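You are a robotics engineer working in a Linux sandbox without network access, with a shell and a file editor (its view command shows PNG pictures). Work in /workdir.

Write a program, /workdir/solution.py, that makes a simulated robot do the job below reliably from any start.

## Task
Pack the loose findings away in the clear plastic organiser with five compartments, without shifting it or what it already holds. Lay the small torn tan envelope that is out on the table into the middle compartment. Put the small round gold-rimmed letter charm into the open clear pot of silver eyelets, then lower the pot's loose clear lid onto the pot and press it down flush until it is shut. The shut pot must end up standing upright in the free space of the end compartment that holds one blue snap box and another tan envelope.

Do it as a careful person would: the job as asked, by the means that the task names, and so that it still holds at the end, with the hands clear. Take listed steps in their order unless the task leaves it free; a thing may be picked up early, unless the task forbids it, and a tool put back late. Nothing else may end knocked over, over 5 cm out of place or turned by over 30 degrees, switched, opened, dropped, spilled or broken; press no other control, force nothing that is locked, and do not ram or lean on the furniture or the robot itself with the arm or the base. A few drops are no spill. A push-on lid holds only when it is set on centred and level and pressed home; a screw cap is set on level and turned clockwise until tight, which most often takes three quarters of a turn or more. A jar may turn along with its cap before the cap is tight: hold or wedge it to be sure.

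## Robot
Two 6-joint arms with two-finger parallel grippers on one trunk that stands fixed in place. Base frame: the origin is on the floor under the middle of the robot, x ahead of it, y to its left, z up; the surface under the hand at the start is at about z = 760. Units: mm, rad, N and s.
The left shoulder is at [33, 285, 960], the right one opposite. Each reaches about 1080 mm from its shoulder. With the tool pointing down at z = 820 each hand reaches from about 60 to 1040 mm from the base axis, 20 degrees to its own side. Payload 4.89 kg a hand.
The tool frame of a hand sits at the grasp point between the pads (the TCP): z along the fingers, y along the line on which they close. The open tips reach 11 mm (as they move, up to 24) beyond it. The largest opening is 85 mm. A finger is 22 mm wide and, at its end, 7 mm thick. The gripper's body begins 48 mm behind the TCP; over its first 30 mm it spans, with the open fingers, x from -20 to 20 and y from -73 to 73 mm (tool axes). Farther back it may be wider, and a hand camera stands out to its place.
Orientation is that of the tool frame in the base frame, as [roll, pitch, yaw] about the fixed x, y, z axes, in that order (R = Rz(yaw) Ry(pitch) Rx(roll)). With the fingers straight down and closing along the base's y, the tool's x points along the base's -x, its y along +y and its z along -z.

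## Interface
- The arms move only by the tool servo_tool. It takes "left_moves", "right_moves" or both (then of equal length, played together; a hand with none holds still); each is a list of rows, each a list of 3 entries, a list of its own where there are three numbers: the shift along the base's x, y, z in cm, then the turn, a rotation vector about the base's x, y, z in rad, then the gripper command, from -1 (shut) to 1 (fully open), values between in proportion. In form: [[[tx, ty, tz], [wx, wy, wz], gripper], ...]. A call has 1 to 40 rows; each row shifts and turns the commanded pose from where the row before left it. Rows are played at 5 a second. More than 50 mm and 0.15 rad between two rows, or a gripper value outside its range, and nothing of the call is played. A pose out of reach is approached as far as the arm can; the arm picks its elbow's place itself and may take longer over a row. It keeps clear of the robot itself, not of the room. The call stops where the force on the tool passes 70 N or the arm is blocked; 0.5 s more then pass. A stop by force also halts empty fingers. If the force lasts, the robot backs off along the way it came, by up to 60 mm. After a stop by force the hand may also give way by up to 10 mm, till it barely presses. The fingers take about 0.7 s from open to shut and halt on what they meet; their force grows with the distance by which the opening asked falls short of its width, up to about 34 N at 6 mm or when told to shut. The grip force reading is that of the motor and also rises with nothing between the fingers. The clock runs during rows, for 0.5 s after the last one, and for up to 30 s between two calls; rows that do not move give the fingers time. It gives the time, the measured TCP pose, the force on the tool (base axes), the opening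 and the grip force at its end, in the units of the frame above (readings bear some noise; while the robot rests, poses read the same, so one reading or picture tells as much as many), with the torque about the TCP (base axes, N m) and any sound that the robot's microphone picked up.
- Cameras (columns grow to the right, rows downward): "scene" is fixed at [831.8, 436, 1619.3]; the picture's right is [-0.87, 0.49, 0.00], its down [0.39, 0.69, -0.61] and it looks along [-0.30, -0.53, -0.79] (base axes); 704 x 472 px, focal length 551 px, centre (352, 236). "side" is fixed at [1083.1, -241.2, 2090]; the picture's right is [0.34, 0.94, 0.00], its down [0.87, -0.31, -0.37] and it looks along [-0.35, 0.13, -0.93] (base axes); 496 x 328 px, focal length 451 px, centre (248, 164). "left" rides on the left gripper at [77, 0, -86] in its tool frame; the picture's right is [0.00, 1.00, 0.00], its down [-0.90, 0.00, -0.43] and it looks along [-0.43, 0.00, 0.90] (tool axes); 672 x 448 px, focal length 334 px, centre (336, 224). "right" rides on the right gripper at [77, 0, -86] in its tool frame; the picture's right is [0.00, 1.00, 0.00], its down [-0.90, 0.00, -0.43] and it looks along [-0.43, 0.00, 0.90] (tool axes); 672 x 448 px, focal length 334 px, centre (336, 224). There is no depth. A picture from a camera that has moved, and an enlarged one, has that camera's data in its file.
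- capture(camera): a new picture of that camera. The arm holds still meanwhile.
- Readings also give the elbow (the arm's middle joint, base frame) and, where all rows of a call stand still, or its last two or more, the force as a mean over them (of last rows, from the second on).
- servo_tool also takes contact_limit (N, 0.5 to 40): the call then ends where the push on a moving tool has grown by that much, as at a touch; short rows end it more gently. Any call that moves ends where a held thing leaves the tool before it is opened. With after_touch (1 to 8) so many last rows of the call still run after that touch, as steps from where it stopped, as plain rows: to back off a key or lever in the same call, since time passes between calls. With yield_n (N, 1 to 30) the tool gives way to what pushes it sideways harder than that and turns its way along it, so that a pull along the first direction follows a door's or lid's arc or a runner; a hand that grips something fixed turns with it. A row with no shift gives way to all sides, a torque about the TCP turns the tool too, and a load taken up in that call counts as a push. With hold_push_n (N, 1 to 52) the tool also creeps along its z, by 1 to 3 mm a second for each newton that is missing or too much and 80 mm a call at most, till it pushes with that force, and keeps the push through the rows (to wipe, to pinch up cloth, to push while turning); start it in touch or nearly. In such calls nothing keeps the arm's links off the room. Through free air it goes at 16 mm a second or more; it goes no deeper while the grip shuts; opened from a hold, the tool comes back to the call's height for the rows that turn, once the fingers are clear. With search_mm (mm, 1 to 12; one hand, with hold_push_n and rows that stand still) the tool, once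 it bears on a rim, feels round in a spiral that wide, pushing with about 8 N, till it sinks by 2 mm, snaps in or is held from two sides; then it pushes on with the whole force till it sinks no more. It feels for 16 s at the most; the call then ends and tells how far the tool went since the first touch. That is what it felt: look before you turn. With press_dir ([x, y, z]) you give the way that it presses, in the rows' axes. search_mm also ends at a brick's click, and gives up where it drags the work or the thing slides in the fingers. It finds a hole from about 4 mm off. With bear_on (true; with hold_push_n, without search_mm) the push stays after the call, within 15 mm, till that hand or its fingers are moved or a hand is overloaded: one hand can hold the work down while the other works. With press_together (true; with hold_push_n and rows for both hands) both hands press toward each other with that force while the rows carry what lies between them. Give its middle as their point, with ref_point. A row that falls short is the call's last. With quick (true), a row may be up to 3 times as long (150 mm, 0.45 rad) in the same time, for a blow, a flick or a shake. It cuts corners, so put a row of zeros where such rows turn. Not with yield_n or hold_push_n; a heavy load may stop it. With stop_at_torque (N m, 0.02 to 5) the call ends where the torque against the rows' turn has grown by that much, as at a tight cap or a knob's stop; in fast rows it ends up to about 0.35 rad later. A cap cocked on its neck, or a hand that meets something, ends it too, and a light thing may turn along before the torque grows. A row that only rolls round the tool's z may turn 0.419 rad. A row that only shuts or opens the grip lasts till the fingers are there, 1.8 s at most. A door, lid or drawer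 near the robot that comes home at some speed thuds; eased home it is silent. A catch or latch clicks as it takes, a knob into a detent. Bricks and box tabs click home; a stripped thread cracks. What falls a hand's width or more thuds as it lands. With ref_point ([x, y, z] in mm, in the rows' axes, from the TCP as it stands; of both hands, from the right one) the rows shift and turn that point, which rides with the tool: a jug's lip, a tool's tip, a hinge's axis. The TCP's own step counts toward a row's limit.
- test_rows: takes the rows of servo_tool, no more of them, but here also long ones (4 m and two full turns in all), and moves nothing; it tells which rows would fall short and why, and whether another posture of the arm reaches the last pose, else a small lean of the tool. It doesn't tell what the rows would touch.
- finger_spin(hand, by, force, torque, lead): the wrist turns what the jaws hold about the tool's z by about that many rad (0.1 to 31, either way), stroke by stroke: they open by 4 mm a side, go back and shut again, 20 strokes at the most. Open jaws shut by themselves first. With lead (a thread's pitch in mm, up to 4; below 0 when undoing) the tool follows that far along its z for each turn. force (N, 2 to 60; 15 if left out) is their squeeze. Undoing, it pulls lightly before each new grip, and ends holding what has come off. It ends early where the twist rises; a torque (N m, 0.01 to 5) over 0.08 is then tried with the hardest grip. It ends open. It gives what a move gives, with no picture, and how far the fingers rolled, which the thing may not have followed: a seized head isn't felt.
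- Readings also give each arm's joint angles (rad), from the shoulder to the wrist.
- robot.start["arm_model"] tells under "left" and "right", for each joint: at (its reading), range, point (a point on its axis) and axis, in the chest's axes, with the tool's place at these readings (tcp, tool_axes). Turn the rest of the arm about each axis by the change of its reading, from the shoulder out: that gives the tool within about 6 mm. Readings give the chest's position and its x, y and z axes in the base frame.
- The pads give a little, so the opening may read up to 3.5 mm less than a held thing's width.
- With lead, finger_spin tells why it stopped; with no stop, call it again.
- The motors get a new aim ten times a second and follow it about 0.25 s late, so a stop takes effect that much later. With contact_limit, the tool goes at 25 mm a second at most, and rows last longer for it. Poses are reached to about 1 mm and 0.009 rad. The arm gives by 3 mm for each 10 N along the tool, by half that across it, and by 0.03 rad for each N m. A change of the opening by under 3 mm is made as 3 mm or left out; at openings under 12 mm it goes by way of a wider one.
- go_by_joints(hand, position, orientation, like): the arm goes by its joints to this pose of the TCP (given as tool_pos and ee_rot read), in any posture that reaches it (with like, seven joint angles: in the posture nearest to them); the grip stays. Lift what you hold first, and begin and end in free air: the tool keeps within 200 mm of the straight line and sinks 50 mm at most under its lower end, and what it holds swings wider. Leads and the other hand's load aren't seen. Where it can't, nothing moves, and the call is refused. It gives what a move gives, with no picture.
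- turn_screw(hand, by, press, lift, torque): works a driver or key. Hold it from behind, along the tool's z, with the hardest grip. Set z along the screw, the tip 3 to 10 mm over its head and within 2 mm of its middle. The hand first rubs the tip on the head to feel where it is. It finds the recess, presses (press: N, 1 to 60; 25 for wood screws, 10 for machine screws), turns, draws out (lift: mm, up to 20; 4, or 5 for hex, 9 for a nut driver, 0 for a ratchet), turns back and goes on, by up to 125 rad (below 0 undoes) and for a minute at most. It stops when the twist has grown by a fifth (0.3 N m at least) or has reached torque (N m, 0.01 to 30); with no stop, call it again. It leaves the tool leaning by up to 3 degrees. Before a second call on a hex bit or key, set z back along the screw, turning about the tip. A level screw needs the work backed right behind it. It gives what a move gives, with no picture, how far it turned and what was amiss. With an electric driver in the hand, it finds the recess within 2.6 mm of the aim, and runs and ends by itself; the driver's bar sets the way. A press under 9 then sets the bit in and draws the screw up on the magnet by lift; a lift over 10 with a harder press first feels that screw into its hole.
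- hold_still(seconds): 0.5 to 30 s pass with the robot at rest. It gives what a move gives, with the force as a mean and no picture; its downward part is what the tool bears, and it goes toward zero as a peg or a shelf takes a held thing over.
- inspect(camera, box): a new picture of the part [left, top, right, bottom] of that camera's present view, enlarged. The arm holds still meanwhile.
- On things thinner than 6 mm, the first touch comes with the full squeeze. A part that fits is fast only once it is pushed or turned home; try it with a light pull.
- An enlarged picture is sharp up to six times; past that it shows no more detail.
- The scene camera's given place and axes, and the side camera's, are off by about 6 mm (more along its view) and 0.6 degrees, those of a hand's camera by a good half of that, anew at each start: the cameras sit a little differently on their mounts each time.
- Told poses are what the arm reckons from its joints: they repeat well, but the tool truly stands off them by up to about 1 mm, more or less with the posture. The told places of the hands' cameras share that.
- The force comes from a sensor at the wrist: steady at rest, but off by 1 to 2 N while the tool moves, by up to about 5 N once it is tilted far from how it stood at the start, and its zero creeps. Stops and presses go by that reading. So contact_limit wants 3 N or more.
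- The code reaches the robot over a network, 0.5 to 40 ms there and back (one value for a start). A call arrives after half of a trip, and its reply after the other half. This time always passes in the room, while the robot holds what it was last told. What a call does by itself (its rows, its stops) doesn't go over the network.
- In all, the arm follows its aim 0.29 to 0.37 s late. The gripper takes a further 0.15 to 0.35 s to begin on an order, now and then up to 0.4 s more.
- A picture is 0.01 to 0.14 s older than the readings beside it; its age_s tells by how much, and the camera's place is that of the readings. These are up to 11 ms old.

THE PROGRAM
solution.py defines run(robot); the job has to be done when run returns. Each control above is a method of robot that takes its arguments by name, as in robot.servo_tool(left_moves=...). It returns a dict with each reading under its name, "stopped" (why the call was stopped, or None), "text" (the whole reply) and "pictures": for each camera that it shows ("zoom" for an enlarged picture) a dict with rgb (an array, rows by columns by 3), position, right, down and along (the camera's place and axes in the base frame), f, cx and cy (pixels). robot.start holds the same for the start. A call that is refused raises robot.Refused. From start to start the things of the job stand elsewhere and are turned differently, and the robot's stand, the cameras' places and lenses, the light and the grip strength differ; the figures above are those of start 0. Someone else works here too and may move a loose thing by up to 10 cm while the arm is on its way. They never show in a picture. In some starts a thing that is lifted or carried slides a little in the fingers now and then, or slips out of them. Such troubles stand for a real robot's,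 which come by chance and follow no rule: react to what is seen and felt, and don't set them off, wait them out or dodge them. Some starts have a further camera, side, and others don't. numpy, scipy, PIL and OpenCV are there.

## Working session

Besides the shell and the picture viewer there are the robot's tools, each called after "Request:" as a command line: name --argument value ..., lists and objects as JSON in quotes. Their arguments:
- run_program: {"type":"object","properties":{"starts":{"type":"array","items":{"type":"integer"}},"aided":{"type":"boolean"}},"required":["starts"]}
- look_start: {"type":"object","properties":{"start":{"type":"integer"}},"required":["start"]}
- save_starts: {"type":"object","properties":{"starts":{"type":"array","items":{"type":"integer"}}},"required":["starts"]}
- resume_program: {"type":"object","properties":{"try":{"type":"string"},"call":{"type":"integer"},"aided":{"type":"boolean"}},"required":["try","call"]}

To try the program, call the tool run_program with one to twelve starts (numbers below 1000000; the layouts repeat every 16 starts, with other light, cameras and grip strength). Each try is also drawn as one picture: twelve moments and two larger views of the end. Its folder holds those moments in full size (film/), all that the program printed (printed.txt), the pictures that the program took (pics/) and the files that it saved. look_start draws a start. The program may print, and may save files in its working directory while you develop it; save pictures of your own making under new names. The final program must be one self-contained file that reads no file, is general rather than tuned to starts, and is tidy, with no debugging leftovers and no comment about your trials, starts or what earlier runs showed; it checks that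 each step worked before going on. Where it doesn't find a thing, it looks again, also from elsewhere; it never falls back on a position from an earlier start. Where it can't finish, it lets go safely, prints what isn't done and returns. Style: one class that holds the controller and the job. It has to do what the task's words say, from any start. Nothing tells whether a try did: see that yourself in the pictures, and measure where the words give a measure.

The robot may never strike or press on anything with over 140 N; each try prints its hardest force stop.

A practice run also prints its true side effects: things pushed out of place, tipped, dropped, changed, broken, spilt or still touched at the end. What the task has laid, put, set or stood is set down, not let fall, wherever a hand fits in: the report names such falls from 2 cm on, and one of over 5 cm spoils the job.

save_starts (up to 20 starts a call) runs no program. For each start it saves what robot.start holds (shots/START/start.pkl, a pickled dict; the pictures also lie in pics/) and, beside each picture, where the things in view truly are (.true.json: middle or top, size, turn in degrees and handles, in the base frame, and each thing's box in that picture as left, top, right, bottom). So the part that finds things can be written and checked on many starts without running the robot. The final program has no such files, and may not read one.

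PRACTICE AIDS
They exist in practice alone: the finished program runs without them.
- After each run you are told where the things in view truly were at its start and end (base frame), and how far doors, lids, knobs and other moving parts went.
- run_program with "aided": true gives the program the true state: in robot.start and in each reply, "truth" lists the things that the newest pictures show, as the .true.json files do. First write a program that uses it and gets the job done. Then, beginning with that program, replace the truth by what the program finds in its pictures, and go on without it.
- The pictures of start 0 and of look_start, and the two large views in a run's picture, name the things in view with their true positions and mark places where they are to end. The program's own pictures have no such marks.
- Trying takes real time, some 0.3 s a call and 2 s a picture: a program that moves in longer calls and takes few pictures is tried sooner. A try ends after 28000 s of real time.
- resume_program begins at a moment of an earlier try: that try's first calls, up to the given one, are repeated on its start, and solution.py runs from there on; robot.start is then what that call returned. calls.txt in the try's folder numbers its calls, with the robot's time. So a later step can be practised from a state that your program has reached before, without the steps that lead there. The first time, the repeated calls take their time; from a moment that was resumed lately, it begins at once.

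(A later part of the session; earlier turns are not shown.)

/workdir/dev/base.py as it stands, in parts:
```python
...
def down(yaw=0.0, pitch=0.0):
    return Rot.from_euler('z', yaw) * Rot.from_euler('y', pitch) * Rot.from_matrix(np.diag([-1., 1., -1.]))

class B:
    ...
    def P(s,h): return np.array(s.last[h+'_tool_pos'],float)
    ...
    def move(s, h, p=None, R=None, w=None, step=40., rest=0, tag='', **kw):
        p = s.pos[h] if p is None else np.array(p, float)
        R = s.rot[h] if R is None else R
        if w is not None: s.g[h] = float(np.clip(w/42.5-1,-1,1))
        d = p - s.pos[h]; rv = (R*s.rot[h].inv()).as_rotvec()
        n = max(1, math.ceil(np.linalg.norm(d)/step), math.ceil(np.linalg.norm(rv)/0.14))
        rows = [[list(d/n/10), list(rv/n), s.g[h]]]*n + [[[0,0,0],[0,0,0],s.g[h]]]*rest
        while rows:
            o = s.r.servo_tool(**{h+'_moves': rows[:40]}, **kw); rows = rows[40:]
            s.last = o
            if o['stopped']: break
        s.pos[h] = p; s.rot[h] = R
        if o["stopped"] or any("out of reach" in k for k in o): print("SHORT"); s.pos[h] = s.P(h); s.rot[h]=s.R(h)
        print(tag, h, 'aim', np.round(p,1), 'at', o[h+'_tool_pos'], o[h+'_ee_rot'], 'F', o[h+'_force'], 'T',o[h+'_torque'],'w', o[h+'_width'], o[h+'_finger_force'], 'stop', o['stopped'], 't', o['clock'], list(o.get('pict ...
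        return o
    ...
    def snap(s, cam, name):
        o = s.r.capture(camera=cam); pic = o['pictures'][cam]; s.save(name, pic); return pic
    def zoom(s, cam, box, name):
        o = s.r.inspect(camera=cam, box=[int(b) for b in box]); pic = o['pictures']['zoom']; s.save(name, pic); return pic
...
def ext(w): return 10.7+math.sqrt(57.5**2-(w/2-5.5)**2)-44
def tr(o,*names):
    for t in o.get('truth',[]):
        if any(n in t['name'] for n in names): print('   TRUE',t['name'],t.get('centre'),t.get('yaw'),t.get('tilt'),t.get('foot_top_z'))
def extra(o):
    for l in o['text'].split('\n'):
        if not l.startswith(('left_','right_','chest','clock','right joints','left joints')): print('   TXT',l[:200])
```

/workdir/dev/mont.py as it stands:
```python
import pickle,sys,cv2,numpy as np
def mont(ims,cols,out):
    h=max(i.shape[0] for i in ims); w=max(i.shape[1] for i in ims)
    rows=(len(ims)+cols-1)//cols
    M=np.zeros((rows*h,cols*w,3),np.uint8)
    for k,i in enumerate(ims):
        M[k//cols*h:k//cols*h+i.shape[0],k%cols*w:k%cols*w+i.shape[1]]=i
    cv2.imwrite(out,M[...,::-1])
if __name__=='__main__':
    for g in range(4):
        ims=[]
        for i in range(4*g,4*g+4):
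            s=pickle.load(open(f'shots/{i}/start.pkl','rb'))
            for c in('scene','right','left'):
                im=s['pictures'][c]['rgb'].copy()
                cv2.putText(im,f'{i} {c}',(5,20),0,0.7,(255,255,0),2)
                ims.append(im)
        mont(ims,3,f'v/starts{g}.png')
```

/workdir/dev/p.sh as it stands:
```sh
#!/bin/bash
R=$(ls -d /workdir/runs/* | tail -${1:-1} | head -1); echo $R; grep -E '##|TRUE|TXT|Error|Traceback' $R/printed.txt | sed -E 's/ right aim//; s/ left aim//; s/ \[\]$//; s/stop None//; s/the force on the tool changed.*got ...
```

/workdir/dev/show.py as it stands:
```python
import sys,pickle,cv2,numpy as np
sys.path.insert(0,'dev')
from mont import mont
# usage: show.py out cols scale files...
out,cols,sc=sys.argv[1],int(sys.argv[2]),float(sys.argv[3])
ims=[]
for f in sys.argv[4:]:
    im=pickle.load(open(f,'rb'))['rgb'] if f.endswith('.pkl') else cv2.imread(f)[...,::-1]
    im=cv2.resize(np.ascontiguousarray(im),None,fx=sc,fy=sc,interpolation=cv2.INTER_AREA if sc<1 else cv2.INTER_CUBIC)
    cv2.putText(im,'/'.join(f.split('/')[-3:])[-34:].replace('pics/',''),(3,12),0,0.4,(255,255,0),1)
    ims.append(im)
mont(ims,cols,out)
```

```bash
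cd /workdir; dev/p.sh; R=$(ls -d runs/* | tail -1); python3 dev/show.py v/a.png 4 0.7 $R/{charm_held,charm_over,charm_in,lid_x,lid_held,lid_over,lid_on,shut}.pkl
```

```text
/workdir/runs/005_start4
##charm [ 610.  -116.   784.7] at [610.0, -116.3, 786.9] [3.14, -0.002, -3.141] F [-0.4, -0.1, 4.4]  w 14.3 0.8  t 13.4
##lifted [ 610. -116.  850.] at [609.1, -116.5, 850.4] [-3.141, -0.002, -3.141] F [-0.5, -0.4, -0.1]  w 14.3 0.1  t 14.6
##charm down [ 535.  -336.   786.1] at [534.8, -337.1, 805.0] [-3.141, -0.004, 3.142] F [0.1, -0.3, 0.7]  w 14.3 0.1 stop stopped in row 6 (right hand):  t 19.4
   TXT stopped in row 6 (right hand): 
##rel [ 534.8 -337.1  806. ] at [534.7, -337.1, 806.1] [-3.141, -0.004, 3.142] F [-0.1, 0.0, -0.1]  w 22.8 0.1  t 22.1
   TRUE letter charm [610.0, -116.0, 761.0] 40.0 0 [760.0, 763.0]
   TRUE eyelet pot [535.0, -336.0, 817.0] 47.0 1 [803.0, 831.0]
   TRUE eyelet pot lid [553.0, 20.0, 762.0] -90.0 0 [760.0, 765.0]
##pot x [ 535.  -336.   791.6] at [534.7, -336.1, 791.4] [3.138, 0.0, -1.57] F [-0.2, -0.1, 0.3]  w 44.9 0.2 stop stopped in row 1 (right hand): the held thing left the tool; the commanded pose is now the measured one t 
   TXT stopped in row 1 (right hand): the held thing left the tool; the commanded pose is now the measured one
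##pot y [ 535.  -336.   791.6] at [534.8, -335.9, 791.8] [3.14, 0.0, -3.138] F [0.1, 0.0, 0.3]  w 43.2 0.1  t 39.5
##lid x [553.   20.  781.7] at [552.8, 20.8, 781.9] [3.14, 0.0, -1.571] F [-0.1, -0.3, 0.7]  w 53.0 25.4  t 49.9
##lid y [550.   20.  781.9] at [549.5, 21.1, 782.0] [-3.142, 0.002, -3.138] F [-0.4, 0.0, -0.2]  w 47.9 16.9  t 59.8
##lifted [550.  20. 850.] at [549.2, 20.8, 849.6] [-3.14, 0.0, -3.138] F [-0.2, 0.2, -0.2]  w 47.9 17.6  t 61.0
##lid down [ 535.  -336.   801.1] at [534.9, -336.0, 805.2] [-3.142, 0.002, -3.138] F [-0.3, 0.0, 1.4]  w 47.9 17.3 stop stopped in row 12 (right hand):  t 67.6
   TXT stopped in row 12 (right hand): 
##push [ 534.9 -336.   804.2] at [535.0, -336.0, 805.1] [-3.142, 0.0, -3.138] F [-0.3, 0.0, 2.7]  w 47.9 17.8  t 69.1
##push [ 534.9 -336.   803.2] at [535.2, -335.9, 804.9] [3.14, 0.0, -3.138] F [-0.1, -0.1, 5.6]  w 47.9 17.6  t 70.5
##push [ 534.9 -336.   802.2] at [534.9, -336.2, 804.3] [3.14, 0.002, -3.138] F [0.3, -0.2, 6.8]  w 47.9 17.4  t 71.9
##push [ 534.9 -336.   801.2] at [535.1, -336.1, 803.5] [3.14, 0.0, -3.138] F [-0.2, 0.0, 6.5]  w 47.9 16.9  t 73.4
##push [ 534.9 -336.   800.2] at [535.3, -335.6, 802.6] [3.14, 0.002, -3.14] F [0.9, 0.2, 6.5]  w 47.9 17.6  t 74.8
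##push [ 534.9 -336.   799.2] at [535.5, -335.7, 801.6] [-3.142, 0.002, -3.138] F [-0.9, -0.4, 6.6]  w 47.9 16.9  t 76.2
##push [ 534.9 -336.   798.2] at [535.4, -336.1, 800.8] [3.14, 0.002, -3.138] F [0.3, 0.2, 6.1]  w 47.9 17.3  t 77.7
##push [ 534.9 -336.   797.2] at [535.4, -335.8, 799.9] [-3.142, 0.003, -3.138] F [0.7, -0.3, 7.4]  w 47.9 17.5  t 79.1
##push [ 534.9 -336.   796.2] at [535.4, -336.2, 799.3] [-3.142, 0.003, -3.14] F [1.5, -0.3, 7.1]  w 47.9 17.0  t 80.6
##push [ 534.9 -336.   795.2] at [535.6, -335.7, 798.5] [-3.142, 0.003, -3.138] F [1.6, 0.2, 8.0]  w 47.9 17.8  t 82.0
##back [ 534.9 -336.   804.2] at [534.1, -335.6, 804.2] [-3.142, 0.002, -3.138] F [0.0, 0.1, -0.3]  w 47.9 17.4  t 83.3
   TRUE letter charm [610.0, -116.0, 761.0] 40.0 0 [760.0, 763.0]
   TRUE eyelet pot [507.0, -334.0, 773.0] 95.0 0 [760.0, 787.0]
   TRUE eyelet pot lid [540.0, -339.0, 776.0] -91.0 41 [754.0, 799.0]
```

View /workdir/v/a.png

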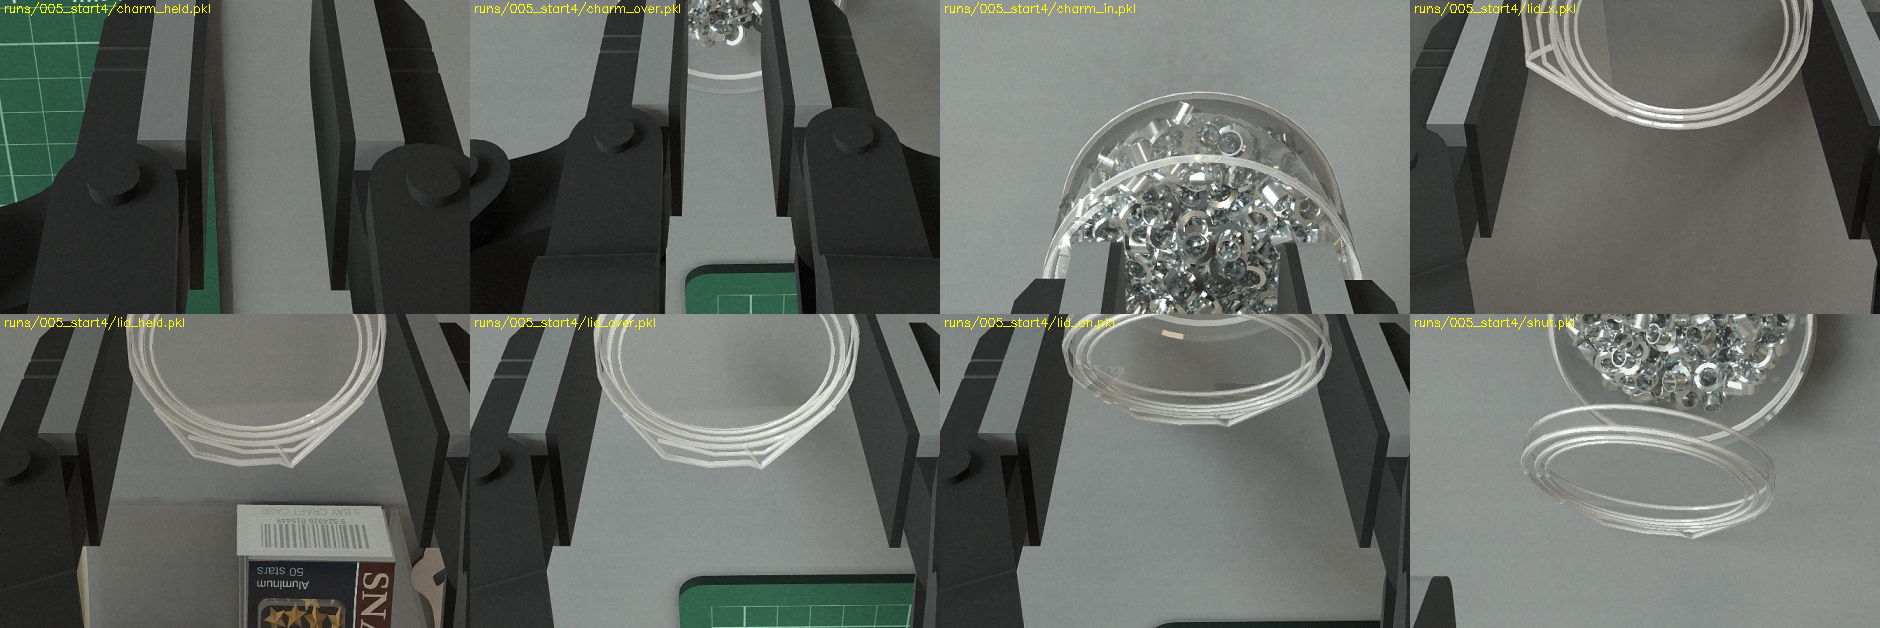

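```bash
cd /workdir; cat >> dev/base.py <<'E'
class X(B):
    h='right'
    def grip(s,w,tag=''):
        o=s.move(s.h,w=w,rest=3,tag=tag); extra(o); return o
    def pinch(s,c,yaw,wo,w,wc,tip,tag):
        h=s.h
        s.move(h,[*c,850],down(yaw),w=wo)
        if tip is None:
            s.move(h,[*c,765+ext(wo)],step=20,rest=2)
            s.move(h,[*c,755+ext(wo)],step=1,contact_limit=3,tag='##touch')
            s.move(h,s.pos[h]+[0,0,ext(w)-ext(wo)-0.3],rest=1)
        else: s.move(h,[*c,tip+ext(w)],step=20,rest=2)
        return s.grip(wc,'##'+tag)
    def z(s,name):
        return s.zoom(s.h,[224,208,448,357],name)
    def truth(s,*n):
        tr(s.r.capture(camera=s.h),*n)
E
cat > dev/x3.py <<'E'
def run(robot):
    b = X(robot); h='right'
    T = {t['name']: t for t in robot.start['truth']}
    b.move('left', [400, 480, 1100])
    pot=np.array(T['eyelet pot']['centre'][:2]); lid=np.array(T['eyelet pot lid']['centre'][:2])-[3,0]; ch=np.array(T['letter charm']['centre'][:2])
    b.pinch(ch,0,28,19,15,None,'charm')
    b.move(h,[*ch,830],rest=1,tag='##lifted'); b.z('charm_held')
    b.move(h,[*pot,830]); b.move(h,[*pot,788+ext(19)],rest=1); b.z('charm_over')
    b.grip(25,'##rel'); b.move(h,[*pot,850],rest=1); b.truth('charm','eyelet pot'); b.zoom(h,[252,150,420,262],'charm_in')
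    b.pinch(pot,1.571,60,45,43,770,'pot x'); b.grip(60); b.move(h,[*pot,850])
    b.pinch(pot,0,60,45,43,770,'pot y'); b.grip(60); b.move(h,[*pot,850])
    b.pinch(lid,0,58,48,46,None,'lid y')
    b.move(h,[*lid,830],rest=1,tag='##lifted'); b.z('lid_held')
    b.move(h,[*pot,830]); b.move(h,[*pot,791+ext(48)],rest=1); b.z('lid_over')
    o=b.move(h,[*pot,780+ext(48)],step=1,contact_limit=3,tag='##lid down'); extra(o)
    for k in range(9):
        o=b.move(h,b.pos[h]-[0,0,1],rest=3,tag='##push'); extra(o)
    b.z('lid_on')
    b.move(h,b.pos[h]+[0,0,7],rest=2,tag='##back')
    b.grip(60); b.move(h,[*pot,850]); b.truth('charm','eyelet pot'); b.zoom(h,[252,150,420,262],'shut')
    b.pinch(pot+[34,0],0,44,24,10,785,'tab'); b.z('tab'); b.truth('eyelet pot')
    b.move(h,b.pos[h]+[0,0,10],rest=2,tag='##lift'); b.z('tab2'); b.truth('eyelet pot')
    b.move(h,b.pos[h]-[0,0,10],rest=2,tag='##lower'); b.grip(44); b.move(h,b.pos[h]+[0,0,50])
E
cat dev/base.py dev/x3.py > solution.py
```

```text
(no output)
```

Request:
run_program --starts '[4]' --aided true

```text
start 4: the program ran to its end; ended at 86 s after 62 calls; force stops 0; side effects: none; picture: runs/006_start4/film.png
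truly, at the start (base frame, mm): torn envelope middle [543.0, 198.0, 765.0], turned -150.0 degrees; organiser third bay top [748.0, 99.0, 762.0], turned -90.0 degrees; letter charm middle [610.0, -116.0, 761.0], turned 41.0 degrees; eyelet pot middle [535.0, -336.0, 773.0], turned 47.0 degrees; organiser fifth bay top [748.0, -9.0, 762.0], turned -90.0 degrees; black eyelet middle [734.0, -434.0, 770.0], turned -90.0 degrees; eyelet dish middle [750.0, -430.0, 772.0], turned -90.0 degrees; gem jar lid middle [679.0, 153.0, 782.0], turned -90.0 degrees; setting mat middle [730.0, -235.0, 761.0], turned -88.0 degrees; purple gem jar middle [692.0, 153.0, 782.0], turned -90.0 degrees; eyelet pot lid middle [553.0, 20.0, 762.0], turned -90.0 degrees; sorting dish middle [885.0, -430.0, 772.0], turned -90.0 degrees; topaz gem jar middle [712.0, 153.0, 782.0], turned -90.0 degrees; navy button middle [687.0, 211.0, 774.0], turned -70.0 degrees; brass button middle [686.0, 225.0, 774.0], turned -70.0 degrees; amber gem jar middle [732.0, 153.0, 782.0], turned -90.0 degrees
truly, at the end (base frame, mm): torn envelope middle [543.0, 198.0, 765.0], turned -150.0 degrees; organiser third bay top [748.0, 99.0, 762.0], turned -90.0 degrees; letter charm middle [527.0, -340.0, 774.0], turned 48.0 degrees; eyelet pot middle [529.0, -339.0, 773.0], turned 44.0 degrees; organiser fifth bay top [748.0, -9.0, 762.0], turned -90.0 degrees; eyelet pot lid middle [532.0, -339.0, 786.0], turned -92.0 degrees; setting mat middle [730.0, -235.0, 761.0], turned -88.0 degrees; eyelet dish middle [750.0, -430.0, 772.0], turned -90.0 degrees; blue leather blank middle [885.0, -308.0, 761.0], turned -59.0 degrees; sorting dish middle [885.0, -430.0, 772.0], turned -90.0 degrees; red leather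 blank middle [899.0, -234.0, 761.0], turned -98.0 degrees; tan leather blank middle [885.0, -175.0, 761.0], turned -77.0 degrees; pewter flower snap box middle [755.0, -12.0, 773.0], turned -90.0 degrees; bead scale middle [750.0, -660.0, 769.0], turned -90.0 degrees; bead scale tare button middle [664.0, -715.0, 779.0], slid to -0.0 (shut 0.0, open 2.0); gold star snap box middle [707.0, 45.0, 773.0], turned -91.0 degrees
truly, parts that move: bead scale tare button slides from 0 (shut) to 2 (open) mm: -0 at the start, -0 to -0 on the way, -0 at the end
01. ] at [535.4, -336.5, 804.5] [-3.142, 0.007, 3.142] F [-0.9, 0.2, 10.2] T [-0.05, 0.02, 0.01] w 47.9 17.7 stop None t 67.7 []
##push right aim [ 534.9 -335.5  800. ] at [535.4, -336.8, 803.4] [3.14, 0.007, 3.142] F [-1.7, 0.0, 11.0] T [0.02, 0.04, 0.01] w 47.9 17.4 stop None t 69.1 []
   TXT heard: snap
##push right aim [ 534.9 -335.5  799. ] at [535.6, -336.8, 803.4] [3.14, 0.007, 3.142] F [-0.9, 0.1, 10.3] T [0.01, 0.02, 0.01] w 47.9 17.8 stop None t 70.5 []
##back right aim [ 534.9 -335.5  806. ] at [533.9, -336.4, 805.5] [3.14, 0.004, 3.142] F [0.0, 0.0, -0.6] T [0.0, -0.01, 0.0] w 47.9 17.1 stop None t 71.8 []
 right aim [ 534.9 -335.5  806. ] at [533.9, -336.4, 805.6] [3.14, 0.004, 3.142] F [-0.2, -0.4, -0.5] T [0.06, -0.03, 0.0] w 59.8 0.1 stop None t 73.7 []
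 right aim [ 535. -336.  850.] at [535.1, -337.3, 849.9] [3.14, 0.004, 3.142] F [-0.5, 0.0, -0.1] T [0.0, -0.07, -0.01] w 59.8 0.0 stop None t 74.7 []
   TRUE letter charm [530.0, -338.0, 774.0] 50.0 3 [772.0, 776.0]
   TRUE eyelet pot [534.0, -337.0, 773.0] 46.0 0 [760.0, 787.0]
   TRUE eyelet pot lid [537.0, -337.0, 786.0] -90.0 0 [784.0, 789.0]
 right aim [ 569. -336.  850.] at [569.0, -336.9, 849.7] [3.14, 0.004, 3.142] F [-0.3, -0.2, 0.2] T [0.02, -0.05, 0.01] w 43.9 0.0 stop None t 76.2 []
 right aim [ 569.  -336.   808.8] at [569.2, -337.2, 808.5] [3.14, 0.004, 3.142] F [-0.3, -0.4, 0.4] T [0.06, -0.04, 0.04] w 43.9 0.2 stop None t 77.9 []
##tab right aim [ 569.  -336.   808.8] at [569.2, -337.1, 808.5] [-3.138, -0.003, -3.141] F [-0.2, -0.4, 0.6] T [0.06, -0.03, 0.02] w 9.9 0.0 stop None t 79.9 []
   TRUE eyelet pot [529.0, -339.0, 773.0] 44.0 0 [760.0, 787.0]
   TRUE eyelet pot lid [532.0, -339.0, 786.0] -92.0 0 [784.0, 789.0]
##lift right aim [ 569.  -336.   818.8] at [568.9, -337.1, 819.1] [-3.138, -0.003, -3.141] F [0.0, -0.1, -0.3] T [0.01, 0.01, 0.0] w 9.9 0.1 stop None t 81.2 []
   TRUE eyelet pot [529.0, -339.0, 773.0] 44.0 0 [760.0, 787.0]
   TRUE eyelet pot lid [532.0, -339.0, 786.0] -92.0 0 [784.0, 789.0]
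##lower right aim [ 569.  -336.   808.8] at [568.8, -337.0, 808.7] [-3.138, -0.003, -3.141] F [-0.2, 0.1, 0.6] T [0.0, -0.02, 0.02] w 9.9 0.1 stop None t 82.6 []
 right aim [ 569.  -336.   808.8] at [568.8, -337.0, 808.7] [-3.138, -0.003, -3.141] F [0.0, 0.4, 0.6] T [-0.04, 0.01, 0.02] w 43.9 0.0 stop None t 84.6 []
 right aim [ 569.  -336.   858.8] at [569.0, -337.0, 858.9] [-3.138, 0.002, 3.142] F [-0.1, 0.2, -0.5] T [-0.03, -0.03, -0.01] w 43.9 0.1 stop None t 85.6 []
```

```bash
cd /workdir; dev/p.sh | head -32; R=$(ls -d runs/* | tail -1); python3 dev/show.py v/a.png 4 0.7 $R/{charm_held,charm_over,charm_in,lid_over,lid_on,shut,tab,tab2}.pkl
```

```text
/workdir/runs/006_start4
##touch [ 610.  -116.   778.6] at [609.9, -116.0, 783.5] [-3.142, -0.004, -3.142] F [0.0, -0.4, 1.0]  w 28.6 0.0 stop stopped in row 8 (right hand):  t 9.5
##charm [ 609.9 -116.   783.7] at [609.9, -115.9, 784.0] [-3.142, -0.004, -3.142] F [0.0, -0.5, -0.1]  w 19.0 18.1  t 12.5
##lifted [ 610. -116.  830.] at [609.8, -116.8, 830.1] [3.14, 0.002, 3.141] F [0.0, -0.3, -0.1]  w 19.0 18.1  t 14.5
##rel [ 535.  -336.   812.1] at [534.9, -336.7, 812.2] [3.14, 0.0, 3.141] F [-0.1, -0.3, 0.4]  w 24.8 0.1  t 19.3
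   TRUE letter charm [532.0, -337.0, 774.0] 51.0 5 [772.0, 777.0]
   TRUE eyelet pot [535.0, -336.0, 773.0] 47.0 0 [760.0, 787.0]
   TRUE eyelet pot lid [553.0, 20.0, 762.0] -90.0 0 [760.0, 765.0]
##pot x [ 535.  -336.   791.6] at [534.8, -336.6, 791.9] [3.141, 0.005, -1.572] F [-0.2, -0.2, 0.2]  w 45.2 17.2  t 26.9
##pot y [ 535.  -336.   791.6] at [534.9, -336.7, 791.3] [-3.141, 0.003, -3.142] F [-0.3, 0.2, 0.3]  w 44.9 16.9  t 36.7
##touch [550.   20.  774.2] at [550.2, 19.8, 779.4] [3.142, 0.003, 3.141] F [-0.1, 0.2, 0.9]  w 57.1 0.0 stop stopped in row 7 (right hand):  t 45.9
##lid y [550.2  19.8 781.1] at [550.1, 20.0, 781.5] [3.142, 0.003, 3.141] F [-0.2, -0.1, 0.4]  w 47.9 17.6  t 49.0
##lifted [550.  20. 830.] at [549.7, 19.7, 830.3] [3.142, 0.003, 3.141] F [-0.6, 0.1, -0.1]  w 47.9 17.7  t 50.2
##lid down [ 535.  -336.   801.1] at [534.9, -335.5, 808.0] [3.14, 0.003, 3.141] F [0.1, -0.1, 1.0]  w 47.9 17.6 stop stopped in row 7 (right hand):  t 56.7
   TXT stopped in row 7 (right hand): 
##push [ 534.9 -335.5  807. ] at [535.0, -335.6, 807.7] [3.142, 0.005, 3.141] F [0.4, -0.4, 2.7]  w 47.9 17.4  t 58.2
##push [ 534.9 -335.5  806. ] at [535.3, -335.5, 807.1] [-3.14, 0.007, 3.141] F [0.0, -0.4, 4.7]  w 47.9 18.2  t 59.6
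##push [ 534.9 -335.5  805. ] at [534.9, -336.9, 805.2] [3.14, 0.004, 3.141] F [-0.1, 0.2, 0.1]  w 47.9 17.4  t 61.9
##push [ 534.9 -335.5  804. ] at [535.0, -337.0, 804.9] [3.14, 0.005, 3.141] F [0.3, 0.4, 2.5]  w 47.9 17.6  t 63.3
##push [ 534.9 -335.5  803. ] at [535.2, -336.9, 804.7] [3.14, 0.007, 3.142] F [-0.1, 0.4, 5.0]  w 47.9 18.0  t 64.8
##push [ 534.9 -335.5  802. ] at [535.2, -336.4, 804.7] [-3.142, 0.007, 3.142] F [0.0, -0.5, 8.0]  w 47.9 17.6  t 66.2
##push [ 534.9 -335.5  801. ] at [535.4, -336.5, 804.5] [-3.142, 0.007, 3.142] F [-0.9, 0.2, 10.2]  w 47.9 17.7  t 67.7
##push [ 534.9 -335.5  800. ] at [535.4, -336.8, 803.4] [3.14, 0.007, 3.142] F [-1.7, 0.0, 11.0]  w 47.9 17.4  t 69.1
   TXT heard: snap
##push [ 534.9 -335.5  799. ] at [535.6, -336.8, 803.4] [3.14, 0.007, 3.142] F [-0.9, 0.1, 10.3]  w 47.9 17.8  t 70.5
##back [ 534.9 -335.5  806. ] at [533.9, -336.4, 805.5] [3.14, 0.004, 3.142] F [0.0, 0.0, -0.6]  w 47.9 17.1  t 71.8
   TRUE letter charm [530.0, -338.0, 774.0] 50.0 3 [772.0, 776.0]
   TRUE eyelet pot [534.0, -337.0, 773.0] 46.0 0 [760.0, 787.0]
   TRUE eyelet pot lid [537.0, -337.0, 786.0] -90.0 0 [784.0, 789.0]
##tab [ 569.  -336.   808.8] at [569.2, -337.1, 808.5] [-3.138, -0.003, -3.141] F [-0.2, -0.4, 0.6]  w 9.9 0.0  t 79.9
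   TRUE eyelet pot [529.0, -339.0, 773.0] 44.0 0 [760.0, 787.0]
   TRUE eyelet pot lid [532.0, -339.0, 786.0] -92.0 0 [784.0, 789.0]
```

View /workdir/v/a.png

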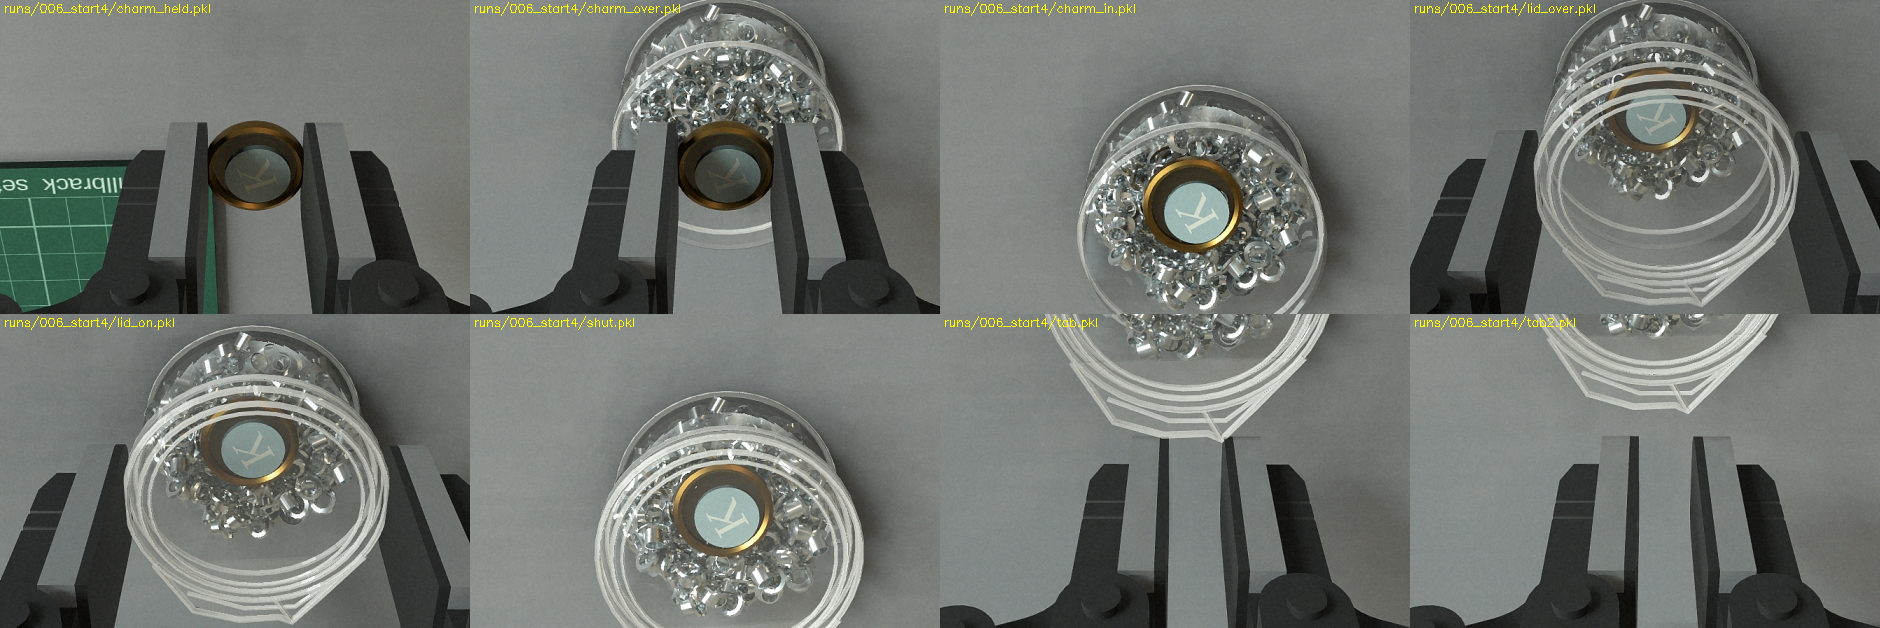

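```bash
cd /workdir; python3 - <<'E'
s=open('dev/base.py').read()
s=s.replace("        print(tag, h,","        if tag: print(tag, h,").replace('print("SHORT"); ','')
s+='''
def settle(b,p,R=None,tag=''):
    h=b.h; p=np.array(p,float); b.move(h,p,R,step=10,rest=1)
    for k in range(4):
        e=p-b.P(h)
        if abs(e).max()<0.25: break
        b.move(h,b.pos[h]+e*0.8,rest=1)
    if tag: print(tag,p.round(1),b.P(h),b.last[h+'_force'])
'''
open('dev/base.py','w').write(s)
E
cat > dev/x4.py <<'E'
def run(robot):
    b = X(robot); h='right'
    pot=np.array([529,-339.])
    b.pinch(pot+[2.5,0],1.571,64,53,51,785,'x'); c=b.P(h)[:2]+[24-b.last['right_width']/2,0]; b.grip(64); b.move(h,b.pos[h]+[0,0,20])
    b.pinch(c,0,60,48,46,786,'y'); P=b.P(h); off=c[0]-P[0]; over=789-(P[2]-ext(48)); print('## off',off,'over',over)
    b.move(h,[*c,870]); t=np.array([748-52.6-off,-9.7])
    b.move(h,[*t,870]); settle(b,[*t,868]); settle(b,[*t,816+ext(48)],tag='##above'); b.z('above')
    b.move(h,b.pos[h]-[0,0,8],step=0.7,contact_limit=3,tag='##down'); b.z('down')
    b.move(h,b.pos[h]+[0,0,0.4],rest=1,tag='##up'); b.grip(54,'##open'); b.z('rel'); b.move(h,b.pos[h]+[0,0,50],rest=1); b.truth('eyelet pot','pewter','bead org','charm'); b.zoom(h,[224,130,448,280],'end')
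E
cat dev/base.py dev/x4.py > solution.py
```

```text
(no output)
```

Request:
resume_program --try "006_start4" --call 62 --aided true

```text
start 4: the program ran to its end; ended at 120 s after 25 calls; force stops 0; side effects: organiser lid was changed; picture: runs/007_start4/film.png
truly, at the start (base frame, mm): torn envelope middle [543.0, 198.0, 765.0], turned -150.0 degrees; organiser third bay top [748.0, 99.0, 762.0], turned -90.0 degrees; letter charm middle [610.0, -116.0, 761.0], turned 41.0 degrees; eyelet pot middle [535.0, -336.0, 773.0], turned 47.0 degrees; organiser fifth bay top [748.0, -9.0, 762.0], turned -90.0 degrees; black eyelet middle [734.0, -434.0, 770.0], turned -90.0 degrees; eyelet dish middle [750.0, -430.0, 772.0], turned -90.0 degrees; gem jar lid middle [679.0, 153.0, 782.0], turned -90.0 degrees; setting mat middle [730.0, -235.0, 761.0], turned -88.0 degrees; purple gem jar middle [692.0, 153.0, 782.0], turned -90.0 degrees; eyelet pot lid middle [553.0, 20.0, 762.0], turned -90.0 degrees; sorting dish middle [885.0, -430.0, 772.0], turned -90.0 degrees; topaz gem jar middle [712.0, 153.0, 782.0], turned -90.0 degrees; navy button middle [687.0, 211.0, 774.0], turned -70.0 degrees; brass button middle [686.0, 225.0, 774.0], turned -70.0 degrees; amber gem jar middle [732.0, 153.0, 782.0], turned -90.0 degrees
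truly, at the end (base frame, mm): torn envelope middle [543.0, 198.0, 765.0], turned -150.0 degrees; organiser third bay top [730.0, 101.0, 762.0], turned -94.0 degrees; letter charm middle [527.0, -339.0, 774.0], turned 49.0 degrees; eyelet pot middle [529.0, -339.0, 773.0], turned 44.0 degrees; organiser fifth bay top [722.0, -7.0, 762.0], turned -94.0 degrees; pewter flower snap box middle [728.0, -10.0, 773.0], turned -94.0 degrees; gold star snap box middle [685.0, 50.0, 773.0], turned -95.0 degrees; bronze flower snap box middle [761.0, 45.0, 773.0], turned -94.0 degrees; moonstone envelope middle [773.0, -11.0, 777.0], turned -94.0 degrees; black star snap box middle [791.0, 43.0, 790.0], turned -94.0 degrees; bead organiser middle [732.0, 102.0, 787.0], turned -94.0 degrees; ribbon slide middle [688.0, 103.0, 763.0], turned -94.0 degrees; beaded wire middle [756.0, 99.0, 765.0], turned -94.0 degrees; tan peg charm middle [773.0, 121.0, 763.0], turned -176.0 degrees; amber gem jar middle [717.0, 157.0, 782.0], turned -95.0 degrees; topaz gem jar middle [697.0, 159.0, 782.0], turned -95.0 degrees
truly, parts that move: bead scale tare button slides from 0 (shut) to 2 (open) mm: -0 at the start, -0 to -0 on the way, -0 at the end
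##x right aim [ 531.5 -339.   805.2] at [531.8, -339.7, 805.9] [-3.14, 0.0, -1.569] F [0.1, 0.1, 0.6] T [-0.01, 0.01, 0.02] w 53.7 18.1 stop None t 92.2 []
##y right aim [ 528.9 -339.7  807.1] at [530.2, -340.6, 809.9] [-3.14, -0.002, 3.138] F [0.2, -0.3, 1.1] T [0.03, 0.05, 0.01] w 45.9 0.3 stop stopped in row 4 (right hand): the held thing left the tool; the commanded pose is now the measured one t 101.5 []
   TXT stopped in row 4 (right hand): the held thing left the tool; the commanded pose is now the measured one
## off -1.2500000000001137 over 0.24263035526485055
##above [696.7  -9.7 837.1] [697.   -9.7 836.6] [0.0, 0.2, 0.6]
##down right aim [696.4  -9.9 829. ] at [696.9, -9.1, 833.6] [3.142, -0.002, 3.138] F [0.1, 0.7, 1.4] T [0.04, 0.02, 0.01] w 45.6 0.0 stop stopped in row 9 (right hand): the force on the tool changed by as much as was asked; the commanded pose now lies on the row's line, as far along as the tool got t 116.0 []
##up right aim [696.9  -9.1 834. ] at [696.9, -9.1, 833.7] [3.142, -0.002, 3.138] F [0.1, 0.8, 0.9] T [0.04, 0.02, 0.0] w 45.6 0.0 stop None t 117.1 []
##open right aim [696.9  -9.1 834. ] at [696.2, -9.8, 833.6] [3.142, -0.002, 3.138] F [0.2, 0.3, 0.3] T [-0.04, 0.03, 0.01] w 54.4 0.0 stop None t 118.9 []
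   TRUE letter charm [527.0, -339.0, 774.0] 49.0 3 [772.0, 776.0]
   TRUE eyelet pot [529.0, -339.0, 773.0] 44.0 0 [760.0, 787.0]
   TRUE pewter flower snap box [728.0, -10.0, 773.0] -94.0 0 [762.0, 783.0]
   TRUE bead organiser [732.0, 102.0, 787.0] -94.0 0 [760.0, 814.0]
   TRUE tan peg charm [773.0, 121.0, 763.0] -176.0 0 [762.0, 765.0]
```

```bash
cd /workdir; R=runs/007_start4; ls $R/film; tail -16 $R/calls.txt | tr '\n' ';'; python3 dev/show.py v/a.png 4 0.7 $R/{above,down,rel,end}.pkl $(ls $R/film/*.png | tail -4)
```

```text
00_0s.png
01_10s.png
02_23s.png
03_34s.png
04_46s.png
05_60s.png
06_65s.png
07_76s.png
08_89s.png
09_99s.png
10_112s.png
11_120s.png
72 106.0 s servo_tool;73 107.9 s servo_tool;74 109.6 s servo_tool;75 110.6 s servo_tool;76 111.7 s servo_tool;77 112.7 s servo_tool;78 113.7 s servo_tool;79 113.8 s inspect;80 116.0 s servo_tool;81 116.1 s inspect;82 117.1 s servo_tool;83 118.9 s servo_tool;84 119.0 s inspect;85 120.2 s servo_tool;86 120.3 s capture;87 120.3 s inspect;
```

View /workdir/v/a.png

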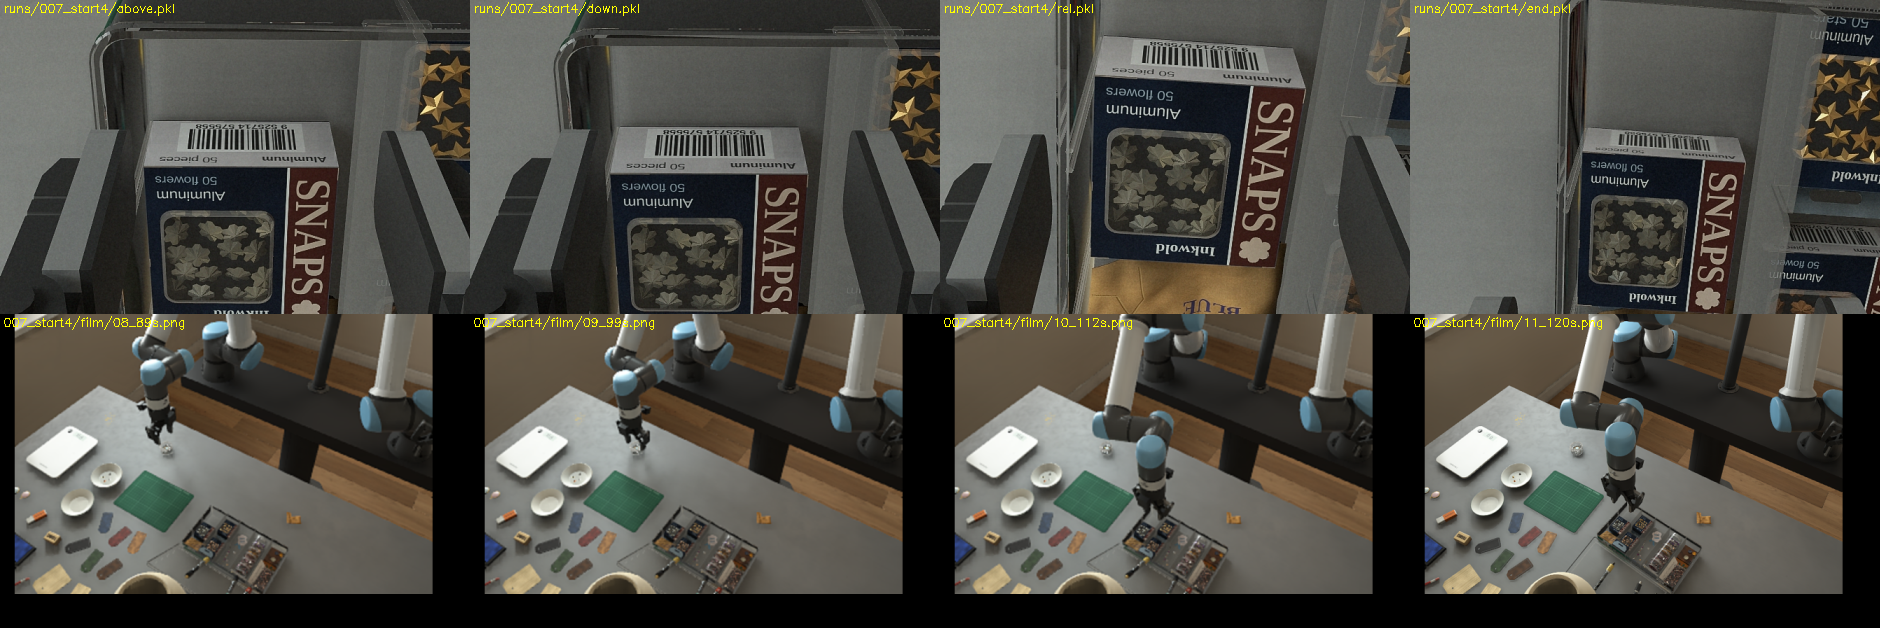

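```bash
cd /workdir; cat > dev/x5.py <<'E'
def run(robot):
    b = X(robot); h='right'
    b.truth('fifth')
    robot.hold_still(seconds=4); b.truth('fifth'); b.snap('scene','s0')
    b.move(h,b.pos[h]+[0,0,0.4],rest=1,tag='##up'); b.truth('fifth')
    for k,w in enumerate((49,52,55)):
        b.move(h,w=w,tag='##o'); b.truth('fifth'); b.snap('scene',f's{k+1}')
    robot.hold_still(seconds=3); b.truth('fifth');  b.snap('scene','s4')
E
cat dev/base.py dev/x5.py > solution.py
```

```text
(no output)
```

Request:
resume_program --try "007_start4" --call 81 --aided true

```text
start 4: the program ran to its end; ended at 130 s after 18 calls; force stops 0; side effects: organiser lid was changed; picture: runs/008_start4/film.png
truly, at the start (base frame, mm): torn envelope middle [543.0, 198.0, 765.0], turned -150.0 degrees; organiser third bay top [748.0, 99.0, 762.0], turned -90.0 degrees; letter charm middle [610.0, -116.0, 761.0], turned 41.0 degrees; eyelet pot middle [535.0, -336.0, 773.0], turned 47.0 degrees; organiser fifth bay top [748.0, -9.0, 762.0], turned -90.0 degrees; black eyelet middle [734.0, -434.0, 770.0], turned -90.0 degrees; eyelet dish middle [750.0, -430.0, 772.0], turned -90.0 degrees; gem jar lid middle [679.0, 153.0, 782.0], turned -90.0 degrees; setting mat middle [730.0, -235.0, 761.0], turned -88.0 degrees; purple gem jar middle [692.0, 153.0, 782.0], turned -90.0 degrees; eyelet pot lid middle [553.0, 20.0, 762.0], turned -90.0 degrees; sorting dish middle [885.0, -430.0, 772.0], turned -90.0 degrees; topaz gem jar middle [712.0, 153.0, 782.0], turned -90.0 degrees; navy button middle [687.0, 211.0, 774.0], turned -70.0 degrees; brass button middle [686.0, 225.0, 774.0], turned -70.0 degrees; amber gem jar middle [732.0, 153.0,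 782.0], turned -90.0 degrees
truly, at the end (base frame, mm): torn envelope middle [543.0, 198.0, 765.0], turned -150.0 degrees; organiser third bay top [730.0, 102.0, 762.0], turned -94.0 degrees; letter charm middle [527.0, -339.0, 774.0], turned 49.0 degrees; eyelet pot middle [529.0, -339.0, 773.0], turned 44.0 degrees; organiser fifth bay top [721.0, -5.0, 762.0], turned -94.0 degrees; pewter flower snap box middle [728.0, -10.0, 773.0], turned -94.0 degrees; gold star snap box middle [684.0, 50.0, 773.0], turned -95.0 degrees; moonstone envelope middle [772.0, -11.0, 777.0], turned -95.0 degrees; bronze flower snap box middle [760.0, 45.0, 773.0], turned -94.0 degrees; black star snap box middle [790.0, 43.0, 790.0], turned -94.0 degrees; bead organiser middle [732.0, 103.0, 787.0], turned -94.0 degrees; ribbon slide middle [688.0, 104.0, 763.0], turned -94.0 degrees; beaded wire middle [756.0, 100.0, 765.0], turned -95.0 degrees; red bead middle [694.0, 129.0, 763.0], turned -94.0 degrees; tan peg charm middle [773.0, 122.0, 763.0], turned -176.0 degrees; silver eyelet middle [784.0, 120.0, 764.0], turned -94.0 degrees
truly, parts that move: bead scale tare button slides from 0 (shut) to 2 (open) mm: -0 at the start, -0 to -0 on the way, -0 at the end
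   TRUE organiser fifth bay None -90.0 None None
   TRUE organiser fifth bay None -90.0 None None
##up right aim [696.9  -9.1 834.2] at [696.9, -9.1, 833.9] [-3.142, -0.002, 3.138] F [0.1, 0.8, 1.3] T [0.06, 0.02, 0.0] w 45.6 0.0 stop None t 121.8 []
   TRUE organiser fifth bay None -90.0 None None
##o right aim [696.9  -9.1 834.2] at [696.1, -9.5, 833.8] [-3.142, -0.002, 3.138] F [0.1, -0.3, 0.2] T [0.05, 0.02, 0.01] w 49.6 0.1 stop None t 123.3 []
   TRUE organiser fifth bay None -94.0 None None
##o right aim [696.9  -9.1 834.2] at [696.1, -9.6, 833.8] [-3.142, -0.002, 3.138] F [-0.1, -0.2, -0.1] T [0.03, -0.02, 0.01] w 52.4 0.1 stop None t 124.8 []
   TRUE organiser fifth bay None -94.0 None None
##o right aim [696.9  -9.1 834.2] at [696.1, -9.6, 833.8] [-3.142, -0.002, 3.138] F [-0.2, 0.0, 0.1] T [0.01, -0.02, 0.02] w 55.8 0.0 stop None t 126.3 []
   TRUE organiser fifth bay None -94.0 None None
   TRUE organiser fifth bay None -94.0 None None
```

```bash
cd /workdir; R=runs/008_start4; python3 dev/show.py v/a.png 3 0.9 $R/{s0,s1}.pkl $(ls $R/film/*.png | tail -1); python3 -c "
import cv2; print(cv2.imread('$R/film.png').shape); im=cv2.imread('$R/film.png'); h=im.shape[0]; cv2.imwrite('v/b.png',im[int(h*.58):])"
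```

```text
(1000, 1280, 3)
```

View /workdir/v/a.png

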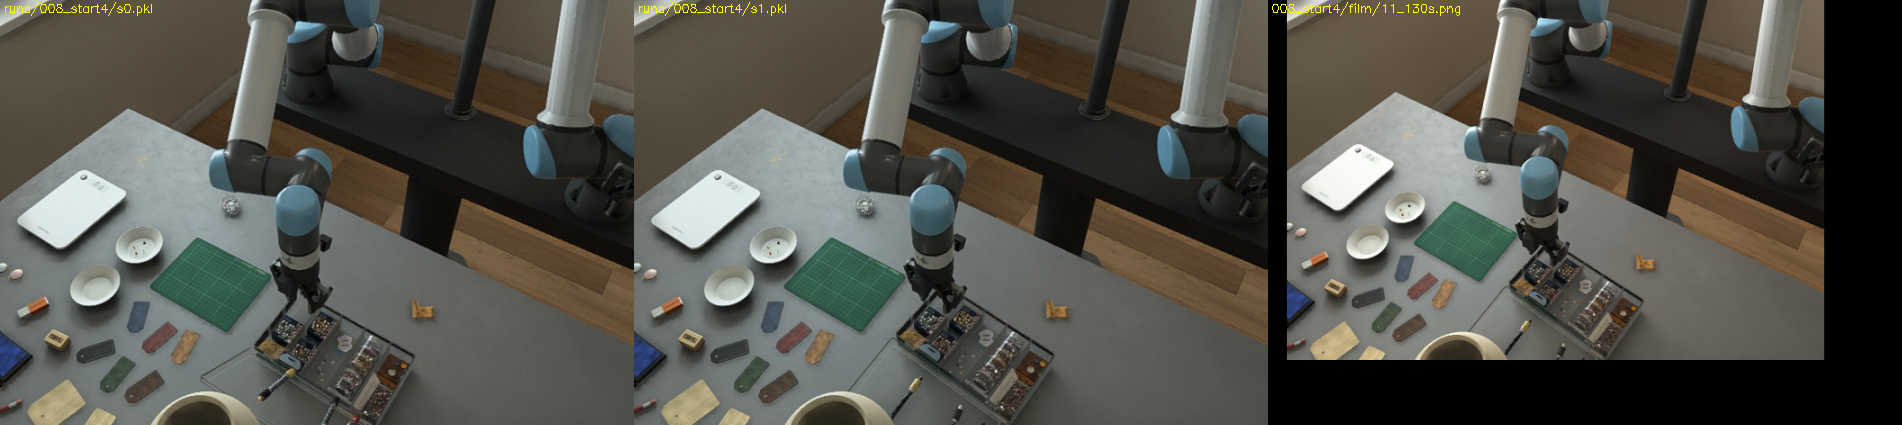

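```bash
cd /workdir; sed -i "s/print('   TRUE',t\['name'\],t.get('centre')/print('   TRUE',t['name'],t.get('centre',t.get('top'))/; s/        if tag: print(tag, h,.*/        if tag: print(tag, o[h+'_tool_pos'], 'F', o[h+'_force'],'w', o[h+'_width'], o[h+'_finger_force'], (o['stopped'] or '')[:70])/" dev/base.py
cat > dev/x4.py <<'E'
def run(robot):
    b = X(robot); h='right'
    pot=np.array([529,-339.])
    b.pinch(pot+[2.5,0],1.571,64,53,51,783,'x'); c=b.P(h)[:2]+[24-b.last['right_width']/2,0]; b.grip(64); b.move(h,b.pos[h]+[0,0,20])
    b.pinch(c,0,58,48,46,784,'y'); P=b.P(h); off=c[0]-P[0]; over=789-(P[2]-ext(48)); print('## off',off,'over',over)
    b.move(h,[*c,870]); t=np.array([748-52.6-off,-9.7])
    b.move(h,[*t,870]); settle(b,[*t,868]); 
    print('## hover')
    b.move(h,[*t,818+ext(48)],step=3,contact_limit=3,tag='##d'); b.z('above')
    settle(b,[*t,813.6+ext(48)],tag='##above'); b.z('down')
    b.grip(54,'##open'); b.z('rel'); b.move(h,b.pos[h]+[0,0,50],rest=1); b.truth('eyelet pot','pewter','fifth','letter'); b.zoom(h,[224,130,448,280],'end')
E
cat dev/base.py dev/x4.py > solution.py
```

```text
(no output)
```

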